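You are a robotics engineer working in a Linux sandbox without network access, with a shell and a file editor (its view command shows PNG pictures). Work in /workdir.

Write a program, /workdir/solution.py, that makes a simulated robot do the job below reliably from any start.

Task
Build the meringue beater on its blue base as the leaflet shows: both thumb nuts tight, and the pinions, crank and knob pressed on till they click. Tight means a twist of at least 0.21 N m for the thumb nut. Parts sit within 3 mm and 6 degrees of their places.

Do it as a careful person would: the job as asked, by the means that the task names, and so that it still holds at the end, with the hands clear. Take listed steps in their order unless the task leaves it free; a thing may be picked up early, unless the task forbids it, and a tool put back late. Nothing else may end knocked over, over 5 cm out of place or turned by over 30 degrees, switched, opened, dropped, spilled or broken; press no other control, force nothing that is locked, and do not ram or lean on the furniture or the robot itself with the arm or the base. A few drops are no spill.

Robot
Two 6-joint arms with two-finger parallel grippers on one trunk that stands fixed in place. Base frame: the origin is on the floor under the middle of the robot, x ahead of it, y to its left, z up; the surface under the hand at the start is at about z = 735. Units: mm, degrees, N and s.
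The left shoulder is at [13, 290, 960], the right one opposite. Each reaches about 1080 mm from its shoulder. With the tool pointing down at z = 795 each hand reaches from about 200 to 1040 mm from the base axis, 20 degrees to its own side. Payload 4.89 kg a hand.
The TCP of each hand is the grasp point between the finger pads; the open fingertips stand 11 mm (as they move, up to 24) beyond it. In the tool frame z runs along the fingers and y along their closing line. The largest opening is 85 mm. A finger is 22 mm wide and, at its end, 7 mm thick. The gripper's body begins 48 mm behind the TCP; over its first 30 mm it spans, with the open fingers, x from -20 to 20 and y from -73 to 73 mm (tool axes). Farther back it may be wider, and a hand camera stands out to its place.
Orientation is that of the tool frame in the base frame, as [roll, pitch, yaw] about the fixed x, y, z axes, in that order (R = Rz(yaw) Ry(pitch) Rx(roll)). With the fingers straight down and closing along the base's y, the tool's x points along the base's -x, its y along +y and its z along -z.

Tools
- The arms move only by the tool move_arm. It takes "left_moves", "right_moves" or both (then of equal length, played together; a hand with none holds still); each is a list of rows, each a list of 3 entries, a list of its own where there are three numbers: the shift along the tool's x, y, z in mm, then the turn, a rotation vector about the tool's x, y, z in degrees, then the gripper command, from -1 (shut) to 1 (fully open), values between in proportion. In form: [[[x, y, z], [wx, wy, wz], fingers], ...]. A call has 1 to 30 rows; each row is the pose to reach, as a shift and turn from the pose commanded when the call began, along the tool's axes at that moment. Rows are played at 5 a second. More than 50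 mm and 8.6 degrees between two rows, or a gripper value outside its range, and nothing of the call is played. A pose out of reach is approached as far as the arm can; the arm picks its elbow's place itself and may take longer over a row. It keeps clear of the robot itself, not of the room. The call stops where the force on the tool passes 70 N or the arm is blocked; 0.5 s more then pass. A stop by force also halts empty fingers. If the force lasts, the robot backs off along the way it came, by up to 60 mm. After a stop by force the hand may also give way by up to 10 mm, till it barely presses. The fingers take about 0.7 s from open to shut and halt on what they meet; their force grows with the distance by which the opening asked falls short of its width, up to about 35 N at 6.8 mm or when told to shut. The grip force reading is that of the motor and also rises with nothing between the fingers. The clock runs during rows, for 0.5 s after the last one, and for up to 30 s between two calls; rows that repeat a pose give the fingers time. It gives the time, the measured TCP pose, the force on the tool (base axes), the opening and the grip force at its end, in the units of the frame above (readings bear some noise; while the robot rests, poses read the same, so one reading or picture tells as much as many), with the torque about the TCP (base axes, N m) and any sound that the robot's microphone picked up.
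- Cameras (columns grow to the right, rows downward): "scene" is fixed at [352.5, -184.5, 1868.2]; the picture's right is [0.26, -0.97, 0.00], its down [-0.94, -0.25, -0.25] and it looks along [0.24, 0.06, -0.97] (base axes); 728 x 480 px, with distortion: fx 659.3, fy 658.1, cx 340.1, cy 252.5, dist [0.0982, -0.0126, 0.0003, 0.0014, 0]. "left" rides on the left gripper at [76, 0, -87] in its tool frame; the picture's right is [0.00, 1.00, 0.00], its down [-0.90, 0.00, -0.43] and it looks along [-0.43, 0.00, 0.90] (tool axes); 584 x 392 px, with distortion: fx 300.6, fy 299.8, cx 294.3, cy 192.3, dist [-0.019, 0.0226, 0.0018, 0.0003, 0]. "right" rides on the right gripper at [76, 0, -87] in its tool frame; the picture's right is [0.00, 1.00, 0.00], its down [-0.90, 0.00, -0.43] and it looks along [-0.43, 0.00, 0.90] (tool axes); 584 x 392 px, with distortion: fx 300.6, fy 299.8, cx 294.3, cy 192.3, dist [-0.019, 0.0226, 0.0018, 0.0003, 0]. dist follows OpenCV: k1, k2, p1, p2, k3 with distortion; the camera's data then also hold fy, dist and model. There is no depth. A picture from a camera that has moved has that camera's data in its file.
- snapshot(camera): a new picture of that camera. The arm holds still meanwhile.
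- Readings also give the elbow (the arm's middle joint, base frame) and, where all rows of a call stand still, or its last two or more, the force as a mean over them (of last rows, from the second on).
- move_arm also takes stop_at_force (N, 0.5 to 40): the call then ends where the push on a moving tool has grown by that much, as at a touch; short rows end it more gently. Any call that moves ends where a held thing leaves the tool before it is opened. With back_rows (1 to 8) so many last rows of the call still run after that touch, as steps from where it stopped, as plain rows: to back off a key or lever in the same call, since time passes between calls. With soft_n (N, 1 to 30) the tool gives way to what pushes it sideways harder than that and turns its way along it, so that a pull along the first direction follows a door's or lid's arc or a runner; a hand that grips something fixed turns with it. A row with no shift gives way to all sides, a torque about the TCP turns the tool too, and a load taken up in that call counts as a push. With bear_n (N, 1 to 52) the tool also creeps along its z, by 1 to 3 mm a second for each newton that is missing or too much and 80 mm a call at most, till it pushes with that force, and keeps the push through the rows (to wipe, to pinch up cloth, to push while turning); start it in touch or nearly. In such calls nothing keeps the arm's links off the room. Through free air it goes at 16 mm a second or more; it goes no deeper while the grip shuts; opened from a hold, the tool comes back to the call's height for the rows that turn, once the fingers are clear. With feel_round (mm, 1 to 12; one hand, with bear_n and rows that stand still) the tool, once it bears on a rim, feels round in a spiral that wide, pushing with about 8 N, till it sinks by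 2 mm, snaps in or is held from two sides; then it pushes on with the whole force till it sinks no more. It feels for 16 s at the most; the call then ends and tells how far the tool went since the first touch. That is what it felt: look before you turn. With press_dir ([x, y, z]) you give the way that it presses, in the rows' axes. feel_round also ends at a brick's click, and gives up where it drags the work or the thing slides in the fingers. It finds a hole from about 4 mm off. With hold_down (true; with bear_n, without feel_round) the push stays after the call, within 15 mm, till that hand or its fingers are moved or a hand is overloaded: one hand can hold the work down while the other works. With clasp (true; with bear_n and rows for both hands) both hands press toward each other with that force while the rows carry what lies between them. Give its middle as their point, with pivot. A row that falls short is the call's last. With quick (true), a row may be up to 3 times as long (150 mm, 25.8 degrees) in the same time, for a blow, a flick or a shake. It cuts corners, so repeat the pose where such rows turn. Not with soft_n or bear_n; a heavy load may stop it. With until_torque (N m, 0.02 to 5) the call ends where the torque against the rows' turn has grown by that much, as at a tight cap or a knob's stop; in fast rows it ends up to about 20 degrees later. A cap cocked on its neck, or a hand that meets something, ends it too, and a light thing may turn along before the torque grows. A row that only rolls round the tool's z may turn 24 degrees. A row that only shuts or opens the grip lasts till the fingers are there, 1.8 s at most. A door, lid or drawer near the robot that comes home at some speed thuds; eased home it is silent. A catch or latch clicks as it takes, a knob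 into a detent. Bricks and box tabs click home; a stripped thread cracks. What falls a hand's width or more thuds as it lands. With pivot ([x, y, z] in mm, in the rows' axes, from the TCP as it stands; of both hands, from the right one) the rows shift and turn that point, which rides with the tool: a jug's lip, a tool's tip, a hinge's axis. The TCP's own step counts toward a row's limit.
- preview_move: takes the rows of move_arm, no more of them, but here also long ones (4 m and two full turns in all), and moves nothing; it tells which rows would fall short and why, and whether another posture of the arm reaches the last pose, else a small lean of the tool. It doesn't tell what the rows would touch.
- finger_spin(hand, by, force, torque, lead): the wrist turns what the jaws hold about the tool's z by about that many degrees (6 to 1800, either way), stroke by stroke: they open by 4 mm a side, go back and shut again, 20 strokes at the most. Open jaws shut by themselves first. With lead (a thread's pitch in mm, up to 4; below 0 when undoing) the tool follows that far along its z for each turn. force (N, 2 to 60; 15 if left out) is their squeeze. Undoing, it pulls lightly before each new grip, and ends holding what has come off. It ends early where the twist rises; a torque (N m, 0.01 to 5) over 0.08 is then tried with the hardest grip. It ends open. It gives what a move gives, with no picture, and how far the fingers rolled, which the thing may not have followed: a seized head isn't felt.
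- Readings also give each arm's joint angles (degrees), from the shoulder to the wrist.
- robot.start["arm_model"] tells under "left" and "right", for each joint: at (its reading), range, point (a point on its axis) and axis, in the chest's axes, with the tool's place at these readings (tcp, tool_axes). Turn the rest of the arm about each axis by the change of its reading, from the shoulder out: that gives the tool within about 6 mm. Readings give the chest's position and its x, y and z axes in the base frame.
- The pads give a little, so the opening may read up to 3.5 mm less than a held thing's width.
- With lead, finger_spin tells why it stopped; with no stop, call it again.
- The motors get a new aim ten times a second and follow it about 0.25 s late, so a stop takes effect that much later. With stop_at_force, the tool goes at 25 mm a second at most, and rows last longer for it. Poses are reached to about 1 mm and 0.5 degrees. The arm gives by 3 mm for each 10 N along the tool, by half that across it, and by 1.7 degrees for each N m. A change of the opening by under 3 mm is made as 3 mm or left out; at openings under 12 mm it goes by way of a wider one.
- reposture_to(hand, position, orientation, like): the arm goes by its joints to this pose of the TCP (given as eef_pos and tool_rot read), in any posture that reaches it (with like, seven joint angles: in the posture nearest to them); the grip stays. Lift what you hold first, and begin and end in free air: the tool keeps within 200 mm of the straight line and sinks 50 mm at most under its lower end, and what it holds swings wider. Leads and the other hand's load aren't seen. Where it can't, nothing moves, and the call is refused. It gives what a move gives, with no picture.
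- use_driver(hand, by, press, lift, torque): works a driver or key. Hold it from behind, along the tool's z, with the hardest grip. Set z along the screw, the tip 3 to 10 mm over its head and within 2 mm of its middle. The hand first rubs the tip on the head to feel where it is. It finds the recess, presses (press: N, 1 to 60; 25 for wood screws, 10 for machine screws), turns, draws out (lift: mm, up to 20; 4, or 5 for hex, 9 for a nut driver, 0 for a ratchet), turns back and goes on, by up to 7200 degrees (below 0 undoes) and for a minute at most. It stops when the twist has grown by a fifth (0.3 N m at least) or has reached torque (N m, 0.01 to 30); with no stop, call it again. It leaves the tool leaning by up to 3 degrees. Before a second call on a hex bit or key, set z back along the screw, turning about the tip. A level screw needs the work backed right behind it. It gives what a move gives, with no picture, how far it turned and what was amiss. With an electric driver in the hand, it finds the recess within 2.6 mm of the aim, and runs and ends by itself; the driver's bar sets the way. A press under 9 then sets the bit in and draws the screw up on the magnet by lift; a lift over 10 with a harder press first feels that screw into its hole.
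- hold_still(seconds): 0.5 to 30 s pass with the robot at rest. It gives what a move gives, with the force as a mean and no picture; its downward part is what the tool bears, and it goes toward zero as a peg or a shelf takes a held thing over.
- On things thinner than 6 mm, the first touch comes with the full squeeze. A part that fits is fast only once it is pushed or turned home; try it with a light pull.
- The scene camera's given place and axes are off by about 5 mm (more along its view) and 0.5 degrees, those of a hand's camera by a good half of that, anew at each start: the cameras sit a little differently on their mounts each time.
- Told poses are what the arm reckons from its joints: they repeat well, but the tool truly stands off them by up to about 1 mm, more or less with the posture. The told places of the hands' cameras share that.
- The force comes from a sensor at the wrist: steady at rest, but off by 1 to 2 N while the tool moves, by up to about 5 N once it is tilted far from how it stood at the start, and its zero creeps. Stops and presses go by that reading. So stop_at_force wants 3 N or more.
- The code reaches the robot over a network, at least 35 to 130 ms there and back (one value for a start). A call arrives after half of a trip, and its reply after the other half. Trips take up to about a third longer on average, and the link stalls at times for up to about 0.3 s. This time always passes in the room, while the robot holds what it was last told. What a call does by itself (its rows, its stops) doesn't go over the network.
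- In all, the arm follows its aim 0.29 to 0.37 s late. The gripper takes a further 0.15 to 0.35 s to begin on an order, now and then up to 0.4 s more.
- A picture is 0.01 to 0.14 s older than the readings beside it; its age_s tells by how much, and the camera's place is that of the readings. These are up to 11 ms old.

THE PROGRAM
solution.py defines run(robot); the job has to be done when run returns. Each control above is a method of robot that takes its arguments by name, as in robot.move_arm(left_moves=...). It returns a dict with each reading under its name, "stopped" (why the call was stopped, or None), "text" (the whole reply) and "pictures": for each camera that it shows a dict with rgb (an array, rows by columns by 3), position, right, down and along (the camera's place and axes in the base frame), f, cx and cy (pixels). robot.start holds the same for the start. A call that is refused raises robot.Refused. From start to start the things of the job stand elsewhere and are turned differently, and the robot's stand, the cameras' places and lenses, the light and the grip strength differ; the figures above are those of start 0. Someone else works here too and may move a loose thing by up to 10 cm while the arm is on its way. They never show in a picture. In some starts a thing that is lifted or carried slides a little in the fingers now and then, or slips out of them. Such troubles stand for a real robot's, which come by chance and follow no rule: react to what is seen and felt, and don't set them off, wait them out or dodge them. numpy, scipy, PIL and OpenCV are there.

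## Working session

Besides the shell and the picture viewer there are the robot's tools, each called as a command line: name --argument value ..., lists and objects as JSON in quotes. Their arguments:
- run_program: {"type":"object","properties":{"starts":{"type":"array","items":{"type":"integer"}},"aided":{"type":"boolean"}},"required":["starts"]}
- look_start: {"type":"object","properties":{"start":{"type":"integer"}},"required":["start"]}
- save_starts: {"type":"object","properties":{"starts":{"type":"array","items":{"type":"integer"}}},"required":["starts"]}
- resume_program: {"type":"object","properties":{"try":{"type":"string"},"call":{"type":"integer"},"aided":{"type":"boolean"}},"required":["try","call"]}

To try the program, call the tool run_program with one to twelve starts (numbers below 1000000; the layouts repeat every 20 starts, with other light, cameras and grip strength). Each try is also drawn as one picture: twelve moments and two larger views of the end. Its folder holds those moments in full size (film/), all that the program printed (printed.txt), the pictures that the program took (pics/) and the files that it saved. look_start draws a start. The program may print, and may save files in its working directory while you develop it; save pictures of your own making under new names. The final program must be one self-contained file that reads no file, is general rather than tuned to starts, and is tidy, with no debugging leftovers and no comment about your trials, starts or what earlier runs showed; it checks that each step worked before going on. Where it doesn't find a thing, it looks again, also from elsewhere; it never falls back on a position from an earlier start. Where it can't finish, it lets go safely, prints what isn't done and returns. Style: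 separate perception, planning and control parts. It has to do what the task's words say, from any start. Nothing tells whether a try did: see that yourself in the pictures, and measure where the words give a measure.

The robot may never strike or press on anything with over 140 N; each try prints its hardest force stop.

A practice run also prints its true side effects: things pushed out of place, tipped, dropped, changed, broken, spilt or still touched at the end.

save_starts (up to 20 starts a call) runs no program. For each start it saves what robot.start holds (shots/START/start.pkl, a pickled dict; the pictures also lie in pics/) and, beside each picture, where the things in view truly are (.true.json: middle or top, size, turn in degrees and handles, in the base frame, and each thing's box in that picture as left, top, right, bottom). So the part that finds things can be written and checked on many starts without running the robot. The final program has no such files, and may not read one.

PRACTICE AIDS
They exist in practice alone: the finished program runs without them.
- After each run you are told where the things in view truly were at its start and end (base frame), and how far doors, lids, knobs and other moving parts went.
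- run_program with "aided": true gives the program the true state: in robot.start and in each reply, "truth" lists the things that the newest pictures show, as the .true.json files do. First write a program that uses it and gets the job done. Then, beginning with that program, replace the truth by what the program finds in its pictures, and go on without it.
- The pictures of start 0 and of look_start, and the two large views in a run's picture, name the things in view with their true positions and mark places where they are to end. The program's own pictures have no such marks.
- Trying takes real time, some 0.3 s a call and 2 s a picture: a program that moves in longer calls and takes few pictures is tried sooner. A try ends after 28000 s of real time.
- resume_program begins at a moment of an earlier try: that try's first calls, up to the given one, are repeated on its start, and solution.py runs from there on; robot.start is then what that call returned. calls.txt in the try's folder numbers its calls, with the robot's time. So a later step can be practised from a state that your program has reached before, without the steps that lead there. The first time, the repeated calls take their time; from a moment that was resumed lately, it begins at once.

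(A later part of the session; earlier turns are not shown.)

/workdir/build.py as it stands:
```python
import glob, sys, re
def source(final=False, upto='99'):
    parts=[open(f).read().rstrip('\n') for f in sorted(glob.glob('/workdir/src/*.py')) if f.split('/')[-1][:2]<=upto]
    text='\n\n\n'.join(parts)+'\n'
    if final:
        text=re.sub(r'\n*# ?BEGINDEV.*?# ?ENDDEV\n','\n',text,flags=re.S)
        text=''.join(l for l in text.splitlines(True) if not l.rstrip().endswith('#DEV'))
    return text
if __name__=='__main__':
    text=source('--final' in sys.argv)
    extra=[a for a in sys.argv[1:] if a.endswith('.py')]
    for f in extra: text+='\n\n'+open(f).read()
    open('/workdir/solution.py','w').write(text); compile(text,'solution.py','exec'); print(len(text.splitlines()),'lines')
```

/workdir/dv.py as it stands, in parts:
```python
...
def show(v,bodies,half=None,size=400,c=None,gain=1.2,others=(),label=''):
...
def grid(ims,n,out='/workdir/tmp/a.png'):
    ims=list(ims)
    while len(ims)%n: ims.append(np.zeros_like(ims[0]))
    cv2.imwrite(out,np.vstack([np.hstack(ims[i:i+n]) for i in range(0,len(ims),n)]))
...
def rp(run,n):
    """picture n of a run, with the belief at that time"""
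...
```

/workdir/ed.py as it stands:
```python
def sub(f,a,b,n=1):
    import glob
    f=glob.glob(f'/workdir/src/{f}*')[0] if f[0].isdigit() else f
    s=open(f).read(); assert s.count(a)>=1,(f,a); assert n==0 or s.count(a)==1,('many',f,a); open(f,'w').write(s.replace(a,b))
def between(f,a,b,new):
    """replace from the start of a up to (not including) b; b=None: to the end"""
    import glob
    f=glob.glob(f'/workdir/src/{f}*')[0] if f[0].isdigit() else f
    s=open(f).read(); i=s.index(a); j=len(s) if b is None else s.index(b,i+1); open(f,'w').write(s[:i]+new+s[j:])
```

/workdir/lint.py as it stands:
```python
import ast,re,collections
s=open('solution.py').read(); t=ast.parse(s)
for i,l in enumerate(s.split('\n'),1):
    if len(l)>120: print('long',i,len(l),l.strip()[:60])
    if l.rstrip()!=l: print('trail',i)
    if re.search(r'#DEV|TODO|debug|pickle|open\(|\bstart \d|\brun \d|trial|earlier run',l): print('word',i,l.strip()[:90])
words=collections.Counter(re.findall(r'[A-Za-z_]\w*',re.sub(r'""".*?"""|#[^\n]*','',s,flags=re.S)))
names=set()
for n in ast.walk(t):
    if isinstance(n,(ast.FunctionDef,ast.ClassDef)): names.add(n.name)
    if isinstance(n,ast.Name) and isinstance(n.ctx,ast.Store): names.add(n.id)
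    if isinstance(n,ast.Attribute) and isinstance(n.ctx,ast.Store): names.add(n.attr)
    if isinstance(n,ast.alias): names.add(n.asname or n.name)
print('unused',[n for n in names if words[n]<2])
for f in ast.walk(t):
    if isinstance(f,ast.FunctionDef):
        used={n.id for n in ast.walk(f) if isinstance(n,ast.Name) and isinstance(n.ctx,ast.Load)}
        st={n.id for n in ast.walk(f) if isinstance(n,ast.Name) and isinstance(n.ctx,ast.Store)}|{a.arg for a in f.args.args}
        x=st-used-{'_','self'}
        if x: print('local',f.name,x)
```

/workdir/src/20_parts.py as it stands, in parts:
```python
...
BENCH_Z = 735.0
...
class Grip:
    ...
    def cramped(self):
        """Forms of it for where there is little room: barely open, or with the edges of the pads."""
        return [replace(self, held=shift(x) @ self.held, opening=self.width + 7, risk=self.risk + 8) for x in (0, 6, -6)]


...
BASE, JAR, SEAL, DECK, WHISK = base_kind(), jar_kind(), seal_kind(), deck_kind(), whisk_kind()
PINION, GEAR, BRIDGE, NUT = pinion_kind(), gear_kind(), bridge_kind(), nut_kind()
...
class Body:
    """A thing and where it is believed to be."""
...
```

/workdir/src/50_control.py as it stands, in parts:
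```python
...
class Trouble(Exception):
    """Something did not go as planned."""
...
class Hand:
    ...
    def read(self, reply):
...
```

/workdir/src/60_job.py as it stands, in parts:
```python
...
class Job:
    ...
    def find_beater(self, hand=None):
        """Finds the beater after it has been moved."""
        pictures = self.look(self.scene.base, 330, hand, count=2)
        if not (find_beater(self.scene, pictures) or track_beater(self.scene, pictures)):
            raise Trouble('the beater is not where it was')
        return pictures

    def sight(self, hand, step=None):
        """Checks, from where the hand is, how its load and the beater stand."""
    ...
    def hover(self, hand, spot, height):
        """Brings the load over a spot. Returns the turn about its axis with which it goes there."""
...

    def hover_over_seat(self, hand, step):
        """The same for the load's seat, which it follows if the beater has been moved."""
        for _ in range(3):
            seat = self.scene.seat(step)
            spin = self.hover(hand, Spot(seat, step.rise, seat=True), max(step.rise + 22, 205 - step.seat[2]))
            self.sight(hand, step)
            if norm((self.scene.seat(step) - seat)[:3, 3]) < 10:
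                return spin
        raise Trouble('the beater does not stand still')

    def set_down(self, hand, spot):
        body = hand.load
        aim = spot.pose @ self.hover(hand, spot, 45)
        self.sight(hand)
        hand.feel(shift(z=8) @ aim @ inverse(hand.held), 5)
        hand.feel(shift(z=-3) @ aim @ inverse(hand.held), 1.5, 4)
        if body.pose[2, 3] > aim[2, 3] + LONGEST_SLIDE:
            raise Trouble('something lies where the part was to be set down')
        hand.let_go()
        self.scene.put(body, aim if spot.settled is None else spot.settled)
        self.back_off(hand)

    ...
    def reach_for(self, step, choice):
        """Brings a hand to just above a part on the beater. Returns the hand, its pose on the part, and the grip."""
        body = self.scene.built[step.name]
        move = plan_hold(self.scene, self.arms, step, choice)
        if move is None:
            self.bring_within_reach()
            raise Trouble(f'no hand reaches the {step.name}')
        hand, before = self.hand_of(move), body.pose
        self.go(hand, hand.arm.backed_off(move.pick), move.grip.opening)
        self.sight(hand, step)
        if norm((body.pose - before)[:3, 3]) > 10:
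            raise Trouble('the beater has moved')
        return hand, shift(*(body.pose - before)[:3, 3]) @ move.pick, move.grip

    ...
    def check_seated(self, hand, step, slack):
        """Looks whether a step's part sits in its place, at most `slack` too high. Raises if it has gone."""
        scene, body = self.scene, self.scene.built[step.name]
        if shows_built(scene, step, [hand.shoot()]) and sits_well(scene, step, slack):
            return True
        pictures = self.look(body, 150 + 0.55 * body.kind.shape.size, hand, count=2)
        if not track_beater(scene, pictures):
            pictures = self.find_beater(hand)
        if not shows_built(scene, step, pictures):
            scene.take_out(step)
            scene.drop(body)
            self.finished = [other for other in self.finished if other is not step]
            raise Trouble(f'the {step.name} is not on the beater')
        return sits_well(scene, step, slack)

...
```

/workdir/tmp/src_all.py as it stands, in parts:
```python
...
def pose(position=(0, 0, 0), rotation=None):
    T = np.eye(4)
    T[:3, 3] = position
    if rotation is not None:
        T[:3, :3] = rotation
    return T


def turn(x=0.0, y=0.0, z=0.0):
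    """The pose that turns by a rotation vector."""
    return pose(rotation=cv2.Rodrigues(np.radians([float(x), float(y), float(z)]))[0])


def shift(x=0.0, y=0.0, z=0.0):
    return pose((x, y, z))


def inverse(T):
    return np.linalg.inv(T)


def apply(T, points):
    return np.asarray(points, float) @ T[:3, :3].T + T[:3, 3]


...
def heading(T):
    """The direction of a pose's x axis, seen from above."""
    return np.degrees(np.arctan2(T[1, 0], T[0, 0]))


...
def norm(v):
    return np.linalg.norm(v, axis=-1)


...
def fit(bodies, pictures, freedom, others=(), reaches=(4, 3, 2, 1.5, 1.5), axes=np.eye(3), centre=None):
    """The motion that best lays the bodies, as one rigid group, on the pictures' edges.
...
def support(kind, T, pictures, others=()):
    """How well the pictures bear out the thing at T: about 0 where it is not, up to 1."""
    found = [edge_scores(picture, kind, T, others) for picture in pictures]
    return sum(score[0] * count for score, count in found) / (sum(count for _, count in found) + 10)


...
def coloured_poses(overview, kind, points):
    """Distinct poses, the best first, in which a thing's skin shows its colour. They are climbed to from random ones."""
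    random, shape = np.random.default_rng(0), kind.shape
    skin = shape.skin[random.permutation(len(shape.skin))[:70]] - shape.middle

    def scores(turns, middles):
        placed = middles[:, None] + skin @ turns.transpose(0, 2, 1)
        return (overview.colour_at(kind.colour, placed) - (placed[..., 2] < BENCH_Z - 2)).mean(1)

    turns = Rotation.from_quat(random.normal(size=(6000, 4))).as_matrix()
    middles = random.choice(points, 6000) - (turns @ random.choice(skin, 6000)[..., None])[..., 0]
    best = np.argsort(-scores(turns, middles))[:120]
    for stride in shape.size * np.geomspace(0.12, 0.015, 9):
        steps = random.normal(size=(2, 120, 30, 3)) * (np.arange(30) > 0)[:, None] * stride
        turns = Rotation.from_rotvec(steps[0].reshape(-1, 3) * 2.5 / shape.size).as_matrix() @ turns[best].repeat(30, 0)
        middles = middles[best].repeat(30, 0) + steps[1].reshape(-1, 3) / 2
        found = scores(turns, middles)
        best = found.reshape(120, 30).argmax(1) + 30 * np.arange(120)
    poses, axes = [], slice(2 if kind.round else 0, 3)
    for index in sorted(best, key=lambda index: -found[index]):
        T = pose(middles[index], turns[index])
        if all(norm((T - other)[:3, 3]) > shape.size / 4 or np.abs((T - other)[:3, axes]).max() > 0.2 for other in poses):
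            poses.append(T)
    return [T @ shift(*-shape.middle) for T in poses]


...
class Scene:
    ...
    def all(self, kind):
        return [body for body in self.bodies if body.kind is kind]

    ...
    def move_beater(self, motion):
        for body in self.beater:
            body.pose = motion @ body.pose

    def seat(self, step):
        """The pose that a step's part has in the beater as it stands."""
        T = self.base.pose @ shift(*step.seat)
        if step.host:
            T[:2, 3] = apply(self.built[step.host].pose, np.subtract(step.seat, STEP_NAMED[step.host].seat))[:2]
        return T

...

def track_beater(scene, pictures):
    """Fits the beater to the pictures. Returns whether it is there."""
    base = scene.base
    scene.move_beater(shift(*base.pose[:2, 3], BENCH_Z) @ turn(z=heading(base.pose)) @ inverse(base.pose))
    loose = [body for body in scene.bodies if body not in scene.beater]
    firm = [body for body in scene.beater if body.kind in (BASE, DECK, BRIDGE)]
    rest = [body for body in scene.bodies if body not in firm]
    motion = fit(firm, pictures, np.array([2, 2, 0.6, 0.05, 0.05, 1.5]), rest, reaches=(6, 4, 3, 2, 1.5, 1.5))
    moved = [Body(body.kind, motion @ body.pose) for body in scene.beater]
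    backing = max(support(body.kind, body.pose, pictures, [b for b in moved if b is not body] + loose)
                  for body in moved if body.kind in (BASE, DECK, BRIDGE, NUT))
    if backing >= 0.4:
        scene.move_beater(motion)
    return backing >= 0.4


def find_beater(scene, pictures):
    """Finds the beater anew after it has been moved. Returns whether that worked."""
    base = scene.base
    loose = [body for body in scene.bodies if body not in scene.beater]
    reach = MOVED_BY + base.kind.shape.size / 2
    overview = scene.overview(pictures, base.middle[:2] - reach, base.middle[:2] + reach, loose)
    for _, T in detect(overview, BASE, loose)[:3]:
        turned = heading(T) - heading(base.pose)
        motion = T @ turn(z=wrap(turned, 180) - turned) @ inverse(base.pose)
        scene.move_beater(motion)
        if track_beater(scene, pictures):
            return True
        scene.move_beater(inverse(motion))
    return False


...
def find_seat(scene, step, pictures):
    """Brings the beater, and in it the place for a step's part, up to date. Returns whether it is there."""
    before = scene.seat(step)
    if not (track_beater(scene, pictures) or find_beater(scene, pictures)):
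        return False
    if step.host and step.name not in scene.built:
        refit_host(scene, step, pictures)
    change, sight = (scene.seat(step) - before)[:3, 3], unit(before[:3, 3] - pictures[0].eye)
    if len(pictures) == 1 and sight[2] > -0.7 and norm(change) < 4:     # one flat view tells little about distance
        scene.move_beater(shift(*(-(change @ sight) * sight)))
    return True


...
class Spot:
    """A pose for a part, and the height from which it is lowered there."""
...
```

```bash
cd /workdir && cat > e5.py <<'E'
from ed import *
sub('20','''        return [replace(self, held=shift(x) @ self.held, opening=self.width + 7, risk=self.risk + 8) for x in (0, 6, -6)]''','''        return [replace(self, held=shift(x) @ self.held, opening=self.width + 7, risk=self.risk + 8)
                for x in (0, 6, -6)]''')
sub('36','''Distinct poses, the best first, in which a thing's skin shows its colour. They are climbed to from random ones.''','''Distinct poses, the best first, in which a thing's skin shows its colour; climbed to from random ones.''')
sub('36','''        if all(norm((T - other)[:3, 3]) > shape.size / 4 or np.abs((T - other)[:3, axes]).max() > 0.2 for other in poses):''','''        if all(norm((T - kept)[:3, 3]) > shape.size / 4 or np.abs((T - kept)[:3, axes]).max() > 0.2 for kept in poses):''')
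E
python3 e5.py; grep -n "beater is not" -B12 runs/030_start220/log.txt | grep -E "CARRY|took|seat |TRACK|in hand" | cut -c1-140 | head -5; grep -n "met something" -B5 -A7 runs/030_start225/log.txt | cut -c1-130; grep -h "fingers missed" -B4 -A4 runs/030_start2[23][13]/log.txt | grep -E "detect|TROUBLE" | cut -c1-90
```

```text
278-2017.4   took knob lean 62 l [806.  400.7 764.1] w24.4 F[-0.5  1.7  0.4] load [829.6 383.1   9.1] h142.9 t81.5
279-2030.8    p148 TRACK FAILED [678.6 -55.6  -0. ] h-88.9 t0.0
281-2030.8    p148 seat True [-6.  -6.7  0. ] base [658.6 -71.   -0.2] h-70.7 t0.0 host [  0.6  19.  176. ] h0.8 t0.0
282-2035.0    p149 TRACK FAILED [658.6 -71.    0. ] h-70.7 t0.0
283-2035.0    p149 TRACK FAILED [ 757.2 -107.6    0. ] h-153.8 t0.0
39- 241.2   p27 seated jar True [ 0.3 -0.2  1.7] tilt 0.3 yaw 44.9 sup 0.40 col 1.00 
40- 241.2 CARRY seal L lean 0 cost 10 from [834.7 111.3] to seat
41- 254.2    p29 detect seal 1.65/0.74@835,111t0
42- 260.4    p30 refit [ 0. -0.  0.] [ 0. -0. -1.] [834.7 110.8  -0.1] h-1.4 t0.0
43- 263.0    touch short 17.8 l [846.6  63.2 799.5] w21.6 F[-0.4  0.4  2. ]
44: 263.0 TROUBLE the fingers met something on their way in
45- 263.0 recover
46- 263.0 CARRY seal L lean 0 cost 10 from [834.8 110.8] to seat
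47- 276.1    p32 detect seal 1.65/0.74@835,111t0
48- 284.9    p33 refit [-0.   0.   0.1] [-0.   0.1 -1.5] [834.8 111.1   0. ] h-2.8 t0.0
49- 292.3    shut 9.2
50- 292.3   took seal lean 0 l [874.7  83.7 761.8] w9.2 F[ 0.1 -0.3  0.1] load [834.8 111.1   0.1] h-4.3 t0.1
51- 306.1    p34 seat True [ 1.7  0.  -0.4] base [806.3 -85.6  -0.5] h-82.6 t0.0 host [ 0.4  1.  14.9] h44.9 t0.2
1425.2    p99 detect crank 1.41/0.59@500,-140t90 1.01/0.32@506,-140t0 0.95/0.33@500,-145t9
1442.0 TROUBLE the fingers missed the crank
1493.1    p102 detect crank 1.33/0.55@471,-210t90 0.95/0.30@479,-207t0 0.88/0.27@471,-214t
1504.4    p104 detect crank 1.48/0.60@471,-210t90 1.15/0.41@480,-210t0 0.98/0.29@482,-211t
1055.4    p94 detect nut 1.49/0.69@652,-301t0 0.19/0.01@522,-170t0 0.02/0.02@652,-328t0
1066.6 TROUBLE the fingers missed the nut
1088.1    p97 detect nut 1.59/0.75@670,-349t0 0.27/0.12@538,-168t0 0.03/0.03@728,-348t0
1097.2    p99 detect nut 1.58/0.79@670,-349t0 0.03/0.01@666,-322t0 0.01/0.01@537,-355t0
```

```bash
cd /workdir && cat > q6.py <<'E'
from dv import *
import re,sys
def backing(sc,pics):
    base=sc.base; sc.move_beater(shift(*base.pose[:2, 3], BENCH_Z) @ turn(z=heading(base.pose)) @ inverse(base.pose))
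    loose=[b for b in sc.bodies if b not in sc.beater]; firm=[b for b in sc.beater if b.kind in (BASE,DECK,BRIDGE)]; rest=[b for b in sc.bodies if b not in firm]
    motion=fit(firm,pics,np.array([2,2,.6,.05,.05,1.5]),rest,reaches=(6,4,3,2,1.5,1.5)); moved=[Body(b.kind,motion@b.pose) for b in sc.beater]
    return [round(float(support(b.kind,b.pose,pics,[o for o in moved if o is not b]+loose)),2) for b in moved if b.kind in (BASE,DECK,BRIDGE,NUT)]
rng=np.random.default_rng(0)
for run,n in (('030_start220',148),('030_start220',149),('029_start211',47)):
    v=rp(run,n); print(run,n,backing(v.scene,[v]))
v=rp('030_start220',148); sc=v.scene; sc.move_beater(shift(658.6,-71,735)@turn(z=-70.7)@inverse(sc.base.pose)); print('wrong',backing(sc,[v]))
T=[];F=[]
for d in sorted(glob.glob('runs/030*')):
    for n in [int(x) for x in re.findall(r'p(\d+) seat True',open(d+'/log.txt').read())][::2]:
        v=rp(d[5:],n); T.append(max(backing(v.scene,[v])))
        a=rng.uniform(0,360); v.scene.move_beater(shift(*apply(turn(z=a),(rng.uniform(20,100),0,0)))); b=backing(v.scene,[v]); F.append((max(b),b))
print(len(T),np.sort(T)[:14],np.median(T)); print(sorted(F)[::-1][:8],np.percentile([f[0] for f in F],[50,90,97]))
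E
timeout 550 python3 q6.py
```

```text
030_start220 148 [0.0, 0.19, 0.37, 0.0, 0.0]
030_start220 149 [0.0, 0.0, 0.38, 0.0, -0.02]
029_start211 47 [0.32, 0.09]
wrong [0.29, 0.23, 0.65, 0.0, 0.0]
224 [0.37 0.49 0.49 0.51 0.52 0.52 0.53 0.55 0.56 0.57 0.57 0.57 0.57 0.57] 0.72
[(0.36, [-0.07, 0.08, 0.01, 0.36, -0.02]), (0.33, [0.33, 0.06, 0.17]), (0.32, [0.0, 0.04, 0.32, -0.07, 0.0]), (0.3, [0.02, -0.05, 0.29, -0.01, 0.3]), (0.29, [-0.06, -0.02, 0.29, 0.0, -0.04]), (0.27, [0.08, 0.07, 0.27, 0.0, -0.04]), (0.27, [-0.01, -0.01, 0.18, 0.27, -0.1]), (0.26, [0.09, 0.1, 0.03, 0.26])] [0.08 0.21 0.26]
```

```bash
cd /workdir && python3 - <<'E'
from dv import *
v=rp('030_start220',148); sc=v.scene
grid([show(v,[],size=330),show(v,[b for b in sc.beater if b.kind in (BASE,DECK,BRIDGE,NUT)],size=330,others=sc.bodies)],2)
E
sed -n 277,312p runs/030_start220/log.txt | grep -vE "OFF|TRACK" | cut -c1-130
```

```text
2017.4    shut 24.4
2017.4   took knob lean 62 l [806.  400.7 764.1] w24.4 F[-0.5  1.7  0.4] load [829.6 383.1   9.1] h142.9 t81.5
2030.8    p148 FIND BEATER True [658.6 -71.   -0.2] h-70.7 t0.0
2030.8    p148 seat True [-6.  -6.7  0. ] base [658.6 -71.   -0.2] h-70.7 t0.0 host [  0.6  19.  176. ] h0.8 t0.0
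2035.0    p149 FIND BEATER False [658.6 -71.    0. ] h-70.7 t0.0
2035.0    p149 seat False [ 0.  -0.   0.2] base [658.6 -71.    0. ] h-70.7 t0.0 host [  0.6  19.  176. ] h0.8 t0.0
2035.0 TROUBLE the beater is not where it was
2035.0 recover
2053.2    touch short 3.0 l [548.4 119.8 763.9] w24.4 F[-0.2  0.8  2.1] load [577.9 119.7   9. ] h-179.4 t81.8
2053.2   let go l [548.4 119.8 763.9] w24.4 F[-0.2  0.8  2.1] load [577.9 119.7   9. ] h-179.4 t81.8
2068.4    p152 detect knob 1.06/0.45@561,120t81 1.05/0.45@561,120t81 0.74/0.20@555,124t0
2095.5    p154 FIND BEATER True [679.5 -55.6   1.5] h-88.8 t0.0
2095.5 CARRY knob L lean 40 cost 11 from [560.8 119.7] to seat
2116.0    p156 seat True [-0.8  0.1 -0.7] base [679.  -55.5   0.8] h-88.8 t0.0 host [  0.4  20.6 176.4] h-1.4 t0.2
2132.8    p158 detect knob 1.04/0.44@561,120t81 1.00/0.41@561,120t82 0.77/0.22@553,124t0
2140.6    p159 refit [-0.  -0.1  0.2] [-0.   0.   0.4] [578.4 120.3   8.9] h-178.9 t81.5
2147.7    shut 24.4
2147.7   took knob lean 40 l [541.5 120.1 762.3] w24.4 F[-1.   2.6  2.7] load [578.3 120.4   9.1] h-178.5 t81.5
2160.3    p160 seat True [-0.7 -0.7 -1.4] base [678.9 -55.4  -0.6] h-89.1 t0.0 host [  1.2  20.5 176. ] h-1.6 t0.1
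2162.8    p161 seat True [ 0.6 -0.   0.1] base [678.8 -55.4  -0.5] h-88.6 t0.0 host [  1.4  20.1 175.9] h-1.0 t0.1
2166.7    touch short 15.6 l [703. -92. 970.] w24.4 F[-0.5  1.6  2.2] load [ 700.1 -104.2  196. ] h-103.8 t0.2
2168.7    bear 6 {} l [702.7 -91.6 964.5] w24.4 F[0.  2.4 0.6] load [ 699.8 -103.8  190.5] h-103.9 t0.2 
2170.6    bear 6 {} l [702.9 -91.9 959.5] w24.4 F[0.6 1.9 4.1] load [ 700.  -104.1  185.5] h-103.8 t0.2 
2172.6    bear 6 {} l [703.  -91.9 959.4] w24.4 F[0.7 1.5 5.7] load [ 700.1 -104.2  185.5] h-103.8 t0.3 
2172.6   let go l [703.  -91.9 959.4] w24.4 F[0.7 1.5 5.7] load [ 700.1 -104.2  185.5] h-103.8 t0.3
2178.0   p162 seated knob True [2.2 0.  0.5] tilt 1.8 yaw 92.7 sup 0.67 col 1.00 
2178.0 PRESS knob
2194.7    p163 seat True [ 1.2 -0.7  0.2] base [680.3 -56.1  -0.4] h-88.9 t0.0 host [  1.4  20.1 175.9] h-1.0 t0.1
2201.4    touch short 5.4 r [ 703.4 -105.   979.1] w0.0 F[0.  0.1 2.4]
2203.7    bear 20 {'rows': 8} r [ 703.7 -104.8  977.9] w0.0 F[ 0.3 -0.6 20.2] 
2206.1    HEARD snap
```

View /workdir/tmp/a.png

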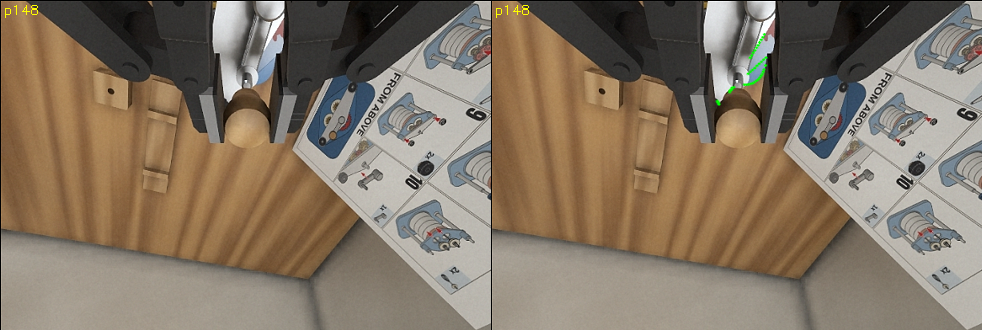

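```bash
cd /workdir && cat > e6.py <<'E'
from ed import *
sub('37','''def track_beater(scene, pictures):
    """Fits the beater to the pictures. Returns whether it is there."""''','''def track_beater(scene, pictures, enough=0.3):
    """Fits the beater to the pictures. Returns whether enough of its edges show that it is there."""''')
sub('37','''    if backing >= 0.4:
        scene.move_beater(motion)
    return backing >= 0.4''','''    if backing >= enough:
        scene.move_beater(motion)
    return backing >= enough''')
sub('37','''        if track_beater(scene, pictures):
            return True''','''        if track_beater(scene, pictures, 0.4):
            return True''')
sub('37','''    if not (track_beater(scene, pictures) or find_beater(scene, pictures)):
        return False''','''    if not track_beater(scene, pictures):
        return False''')
between('60','''    def hover_over_seat(self, hand, step):''','''    def set_down(self, hand, spot):''','''    def hover_over_seat(self, hand, step):
        """The same for the load's seat, with a look at both."""
        spot = Spot(self.scene.seat(step), step.rise, seat=True)
        spin = self.hover(hand, spot, max(step.rise + 22, 205 - step.seat[2]))
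        self.sight(hand, step)
        return spin

''')
sub('60','''        if norm((body.pose - before)[:3, 3]) > 10:
            raise Trouble('the beater has moved')
''','')
E
python3 e6.py && python3 build.py --final && python3 lint.py; python3 build.py hooks.py && python3 -c "import solution"
```

```text
2588 lines
unused ['__call__']
2662 lines
```

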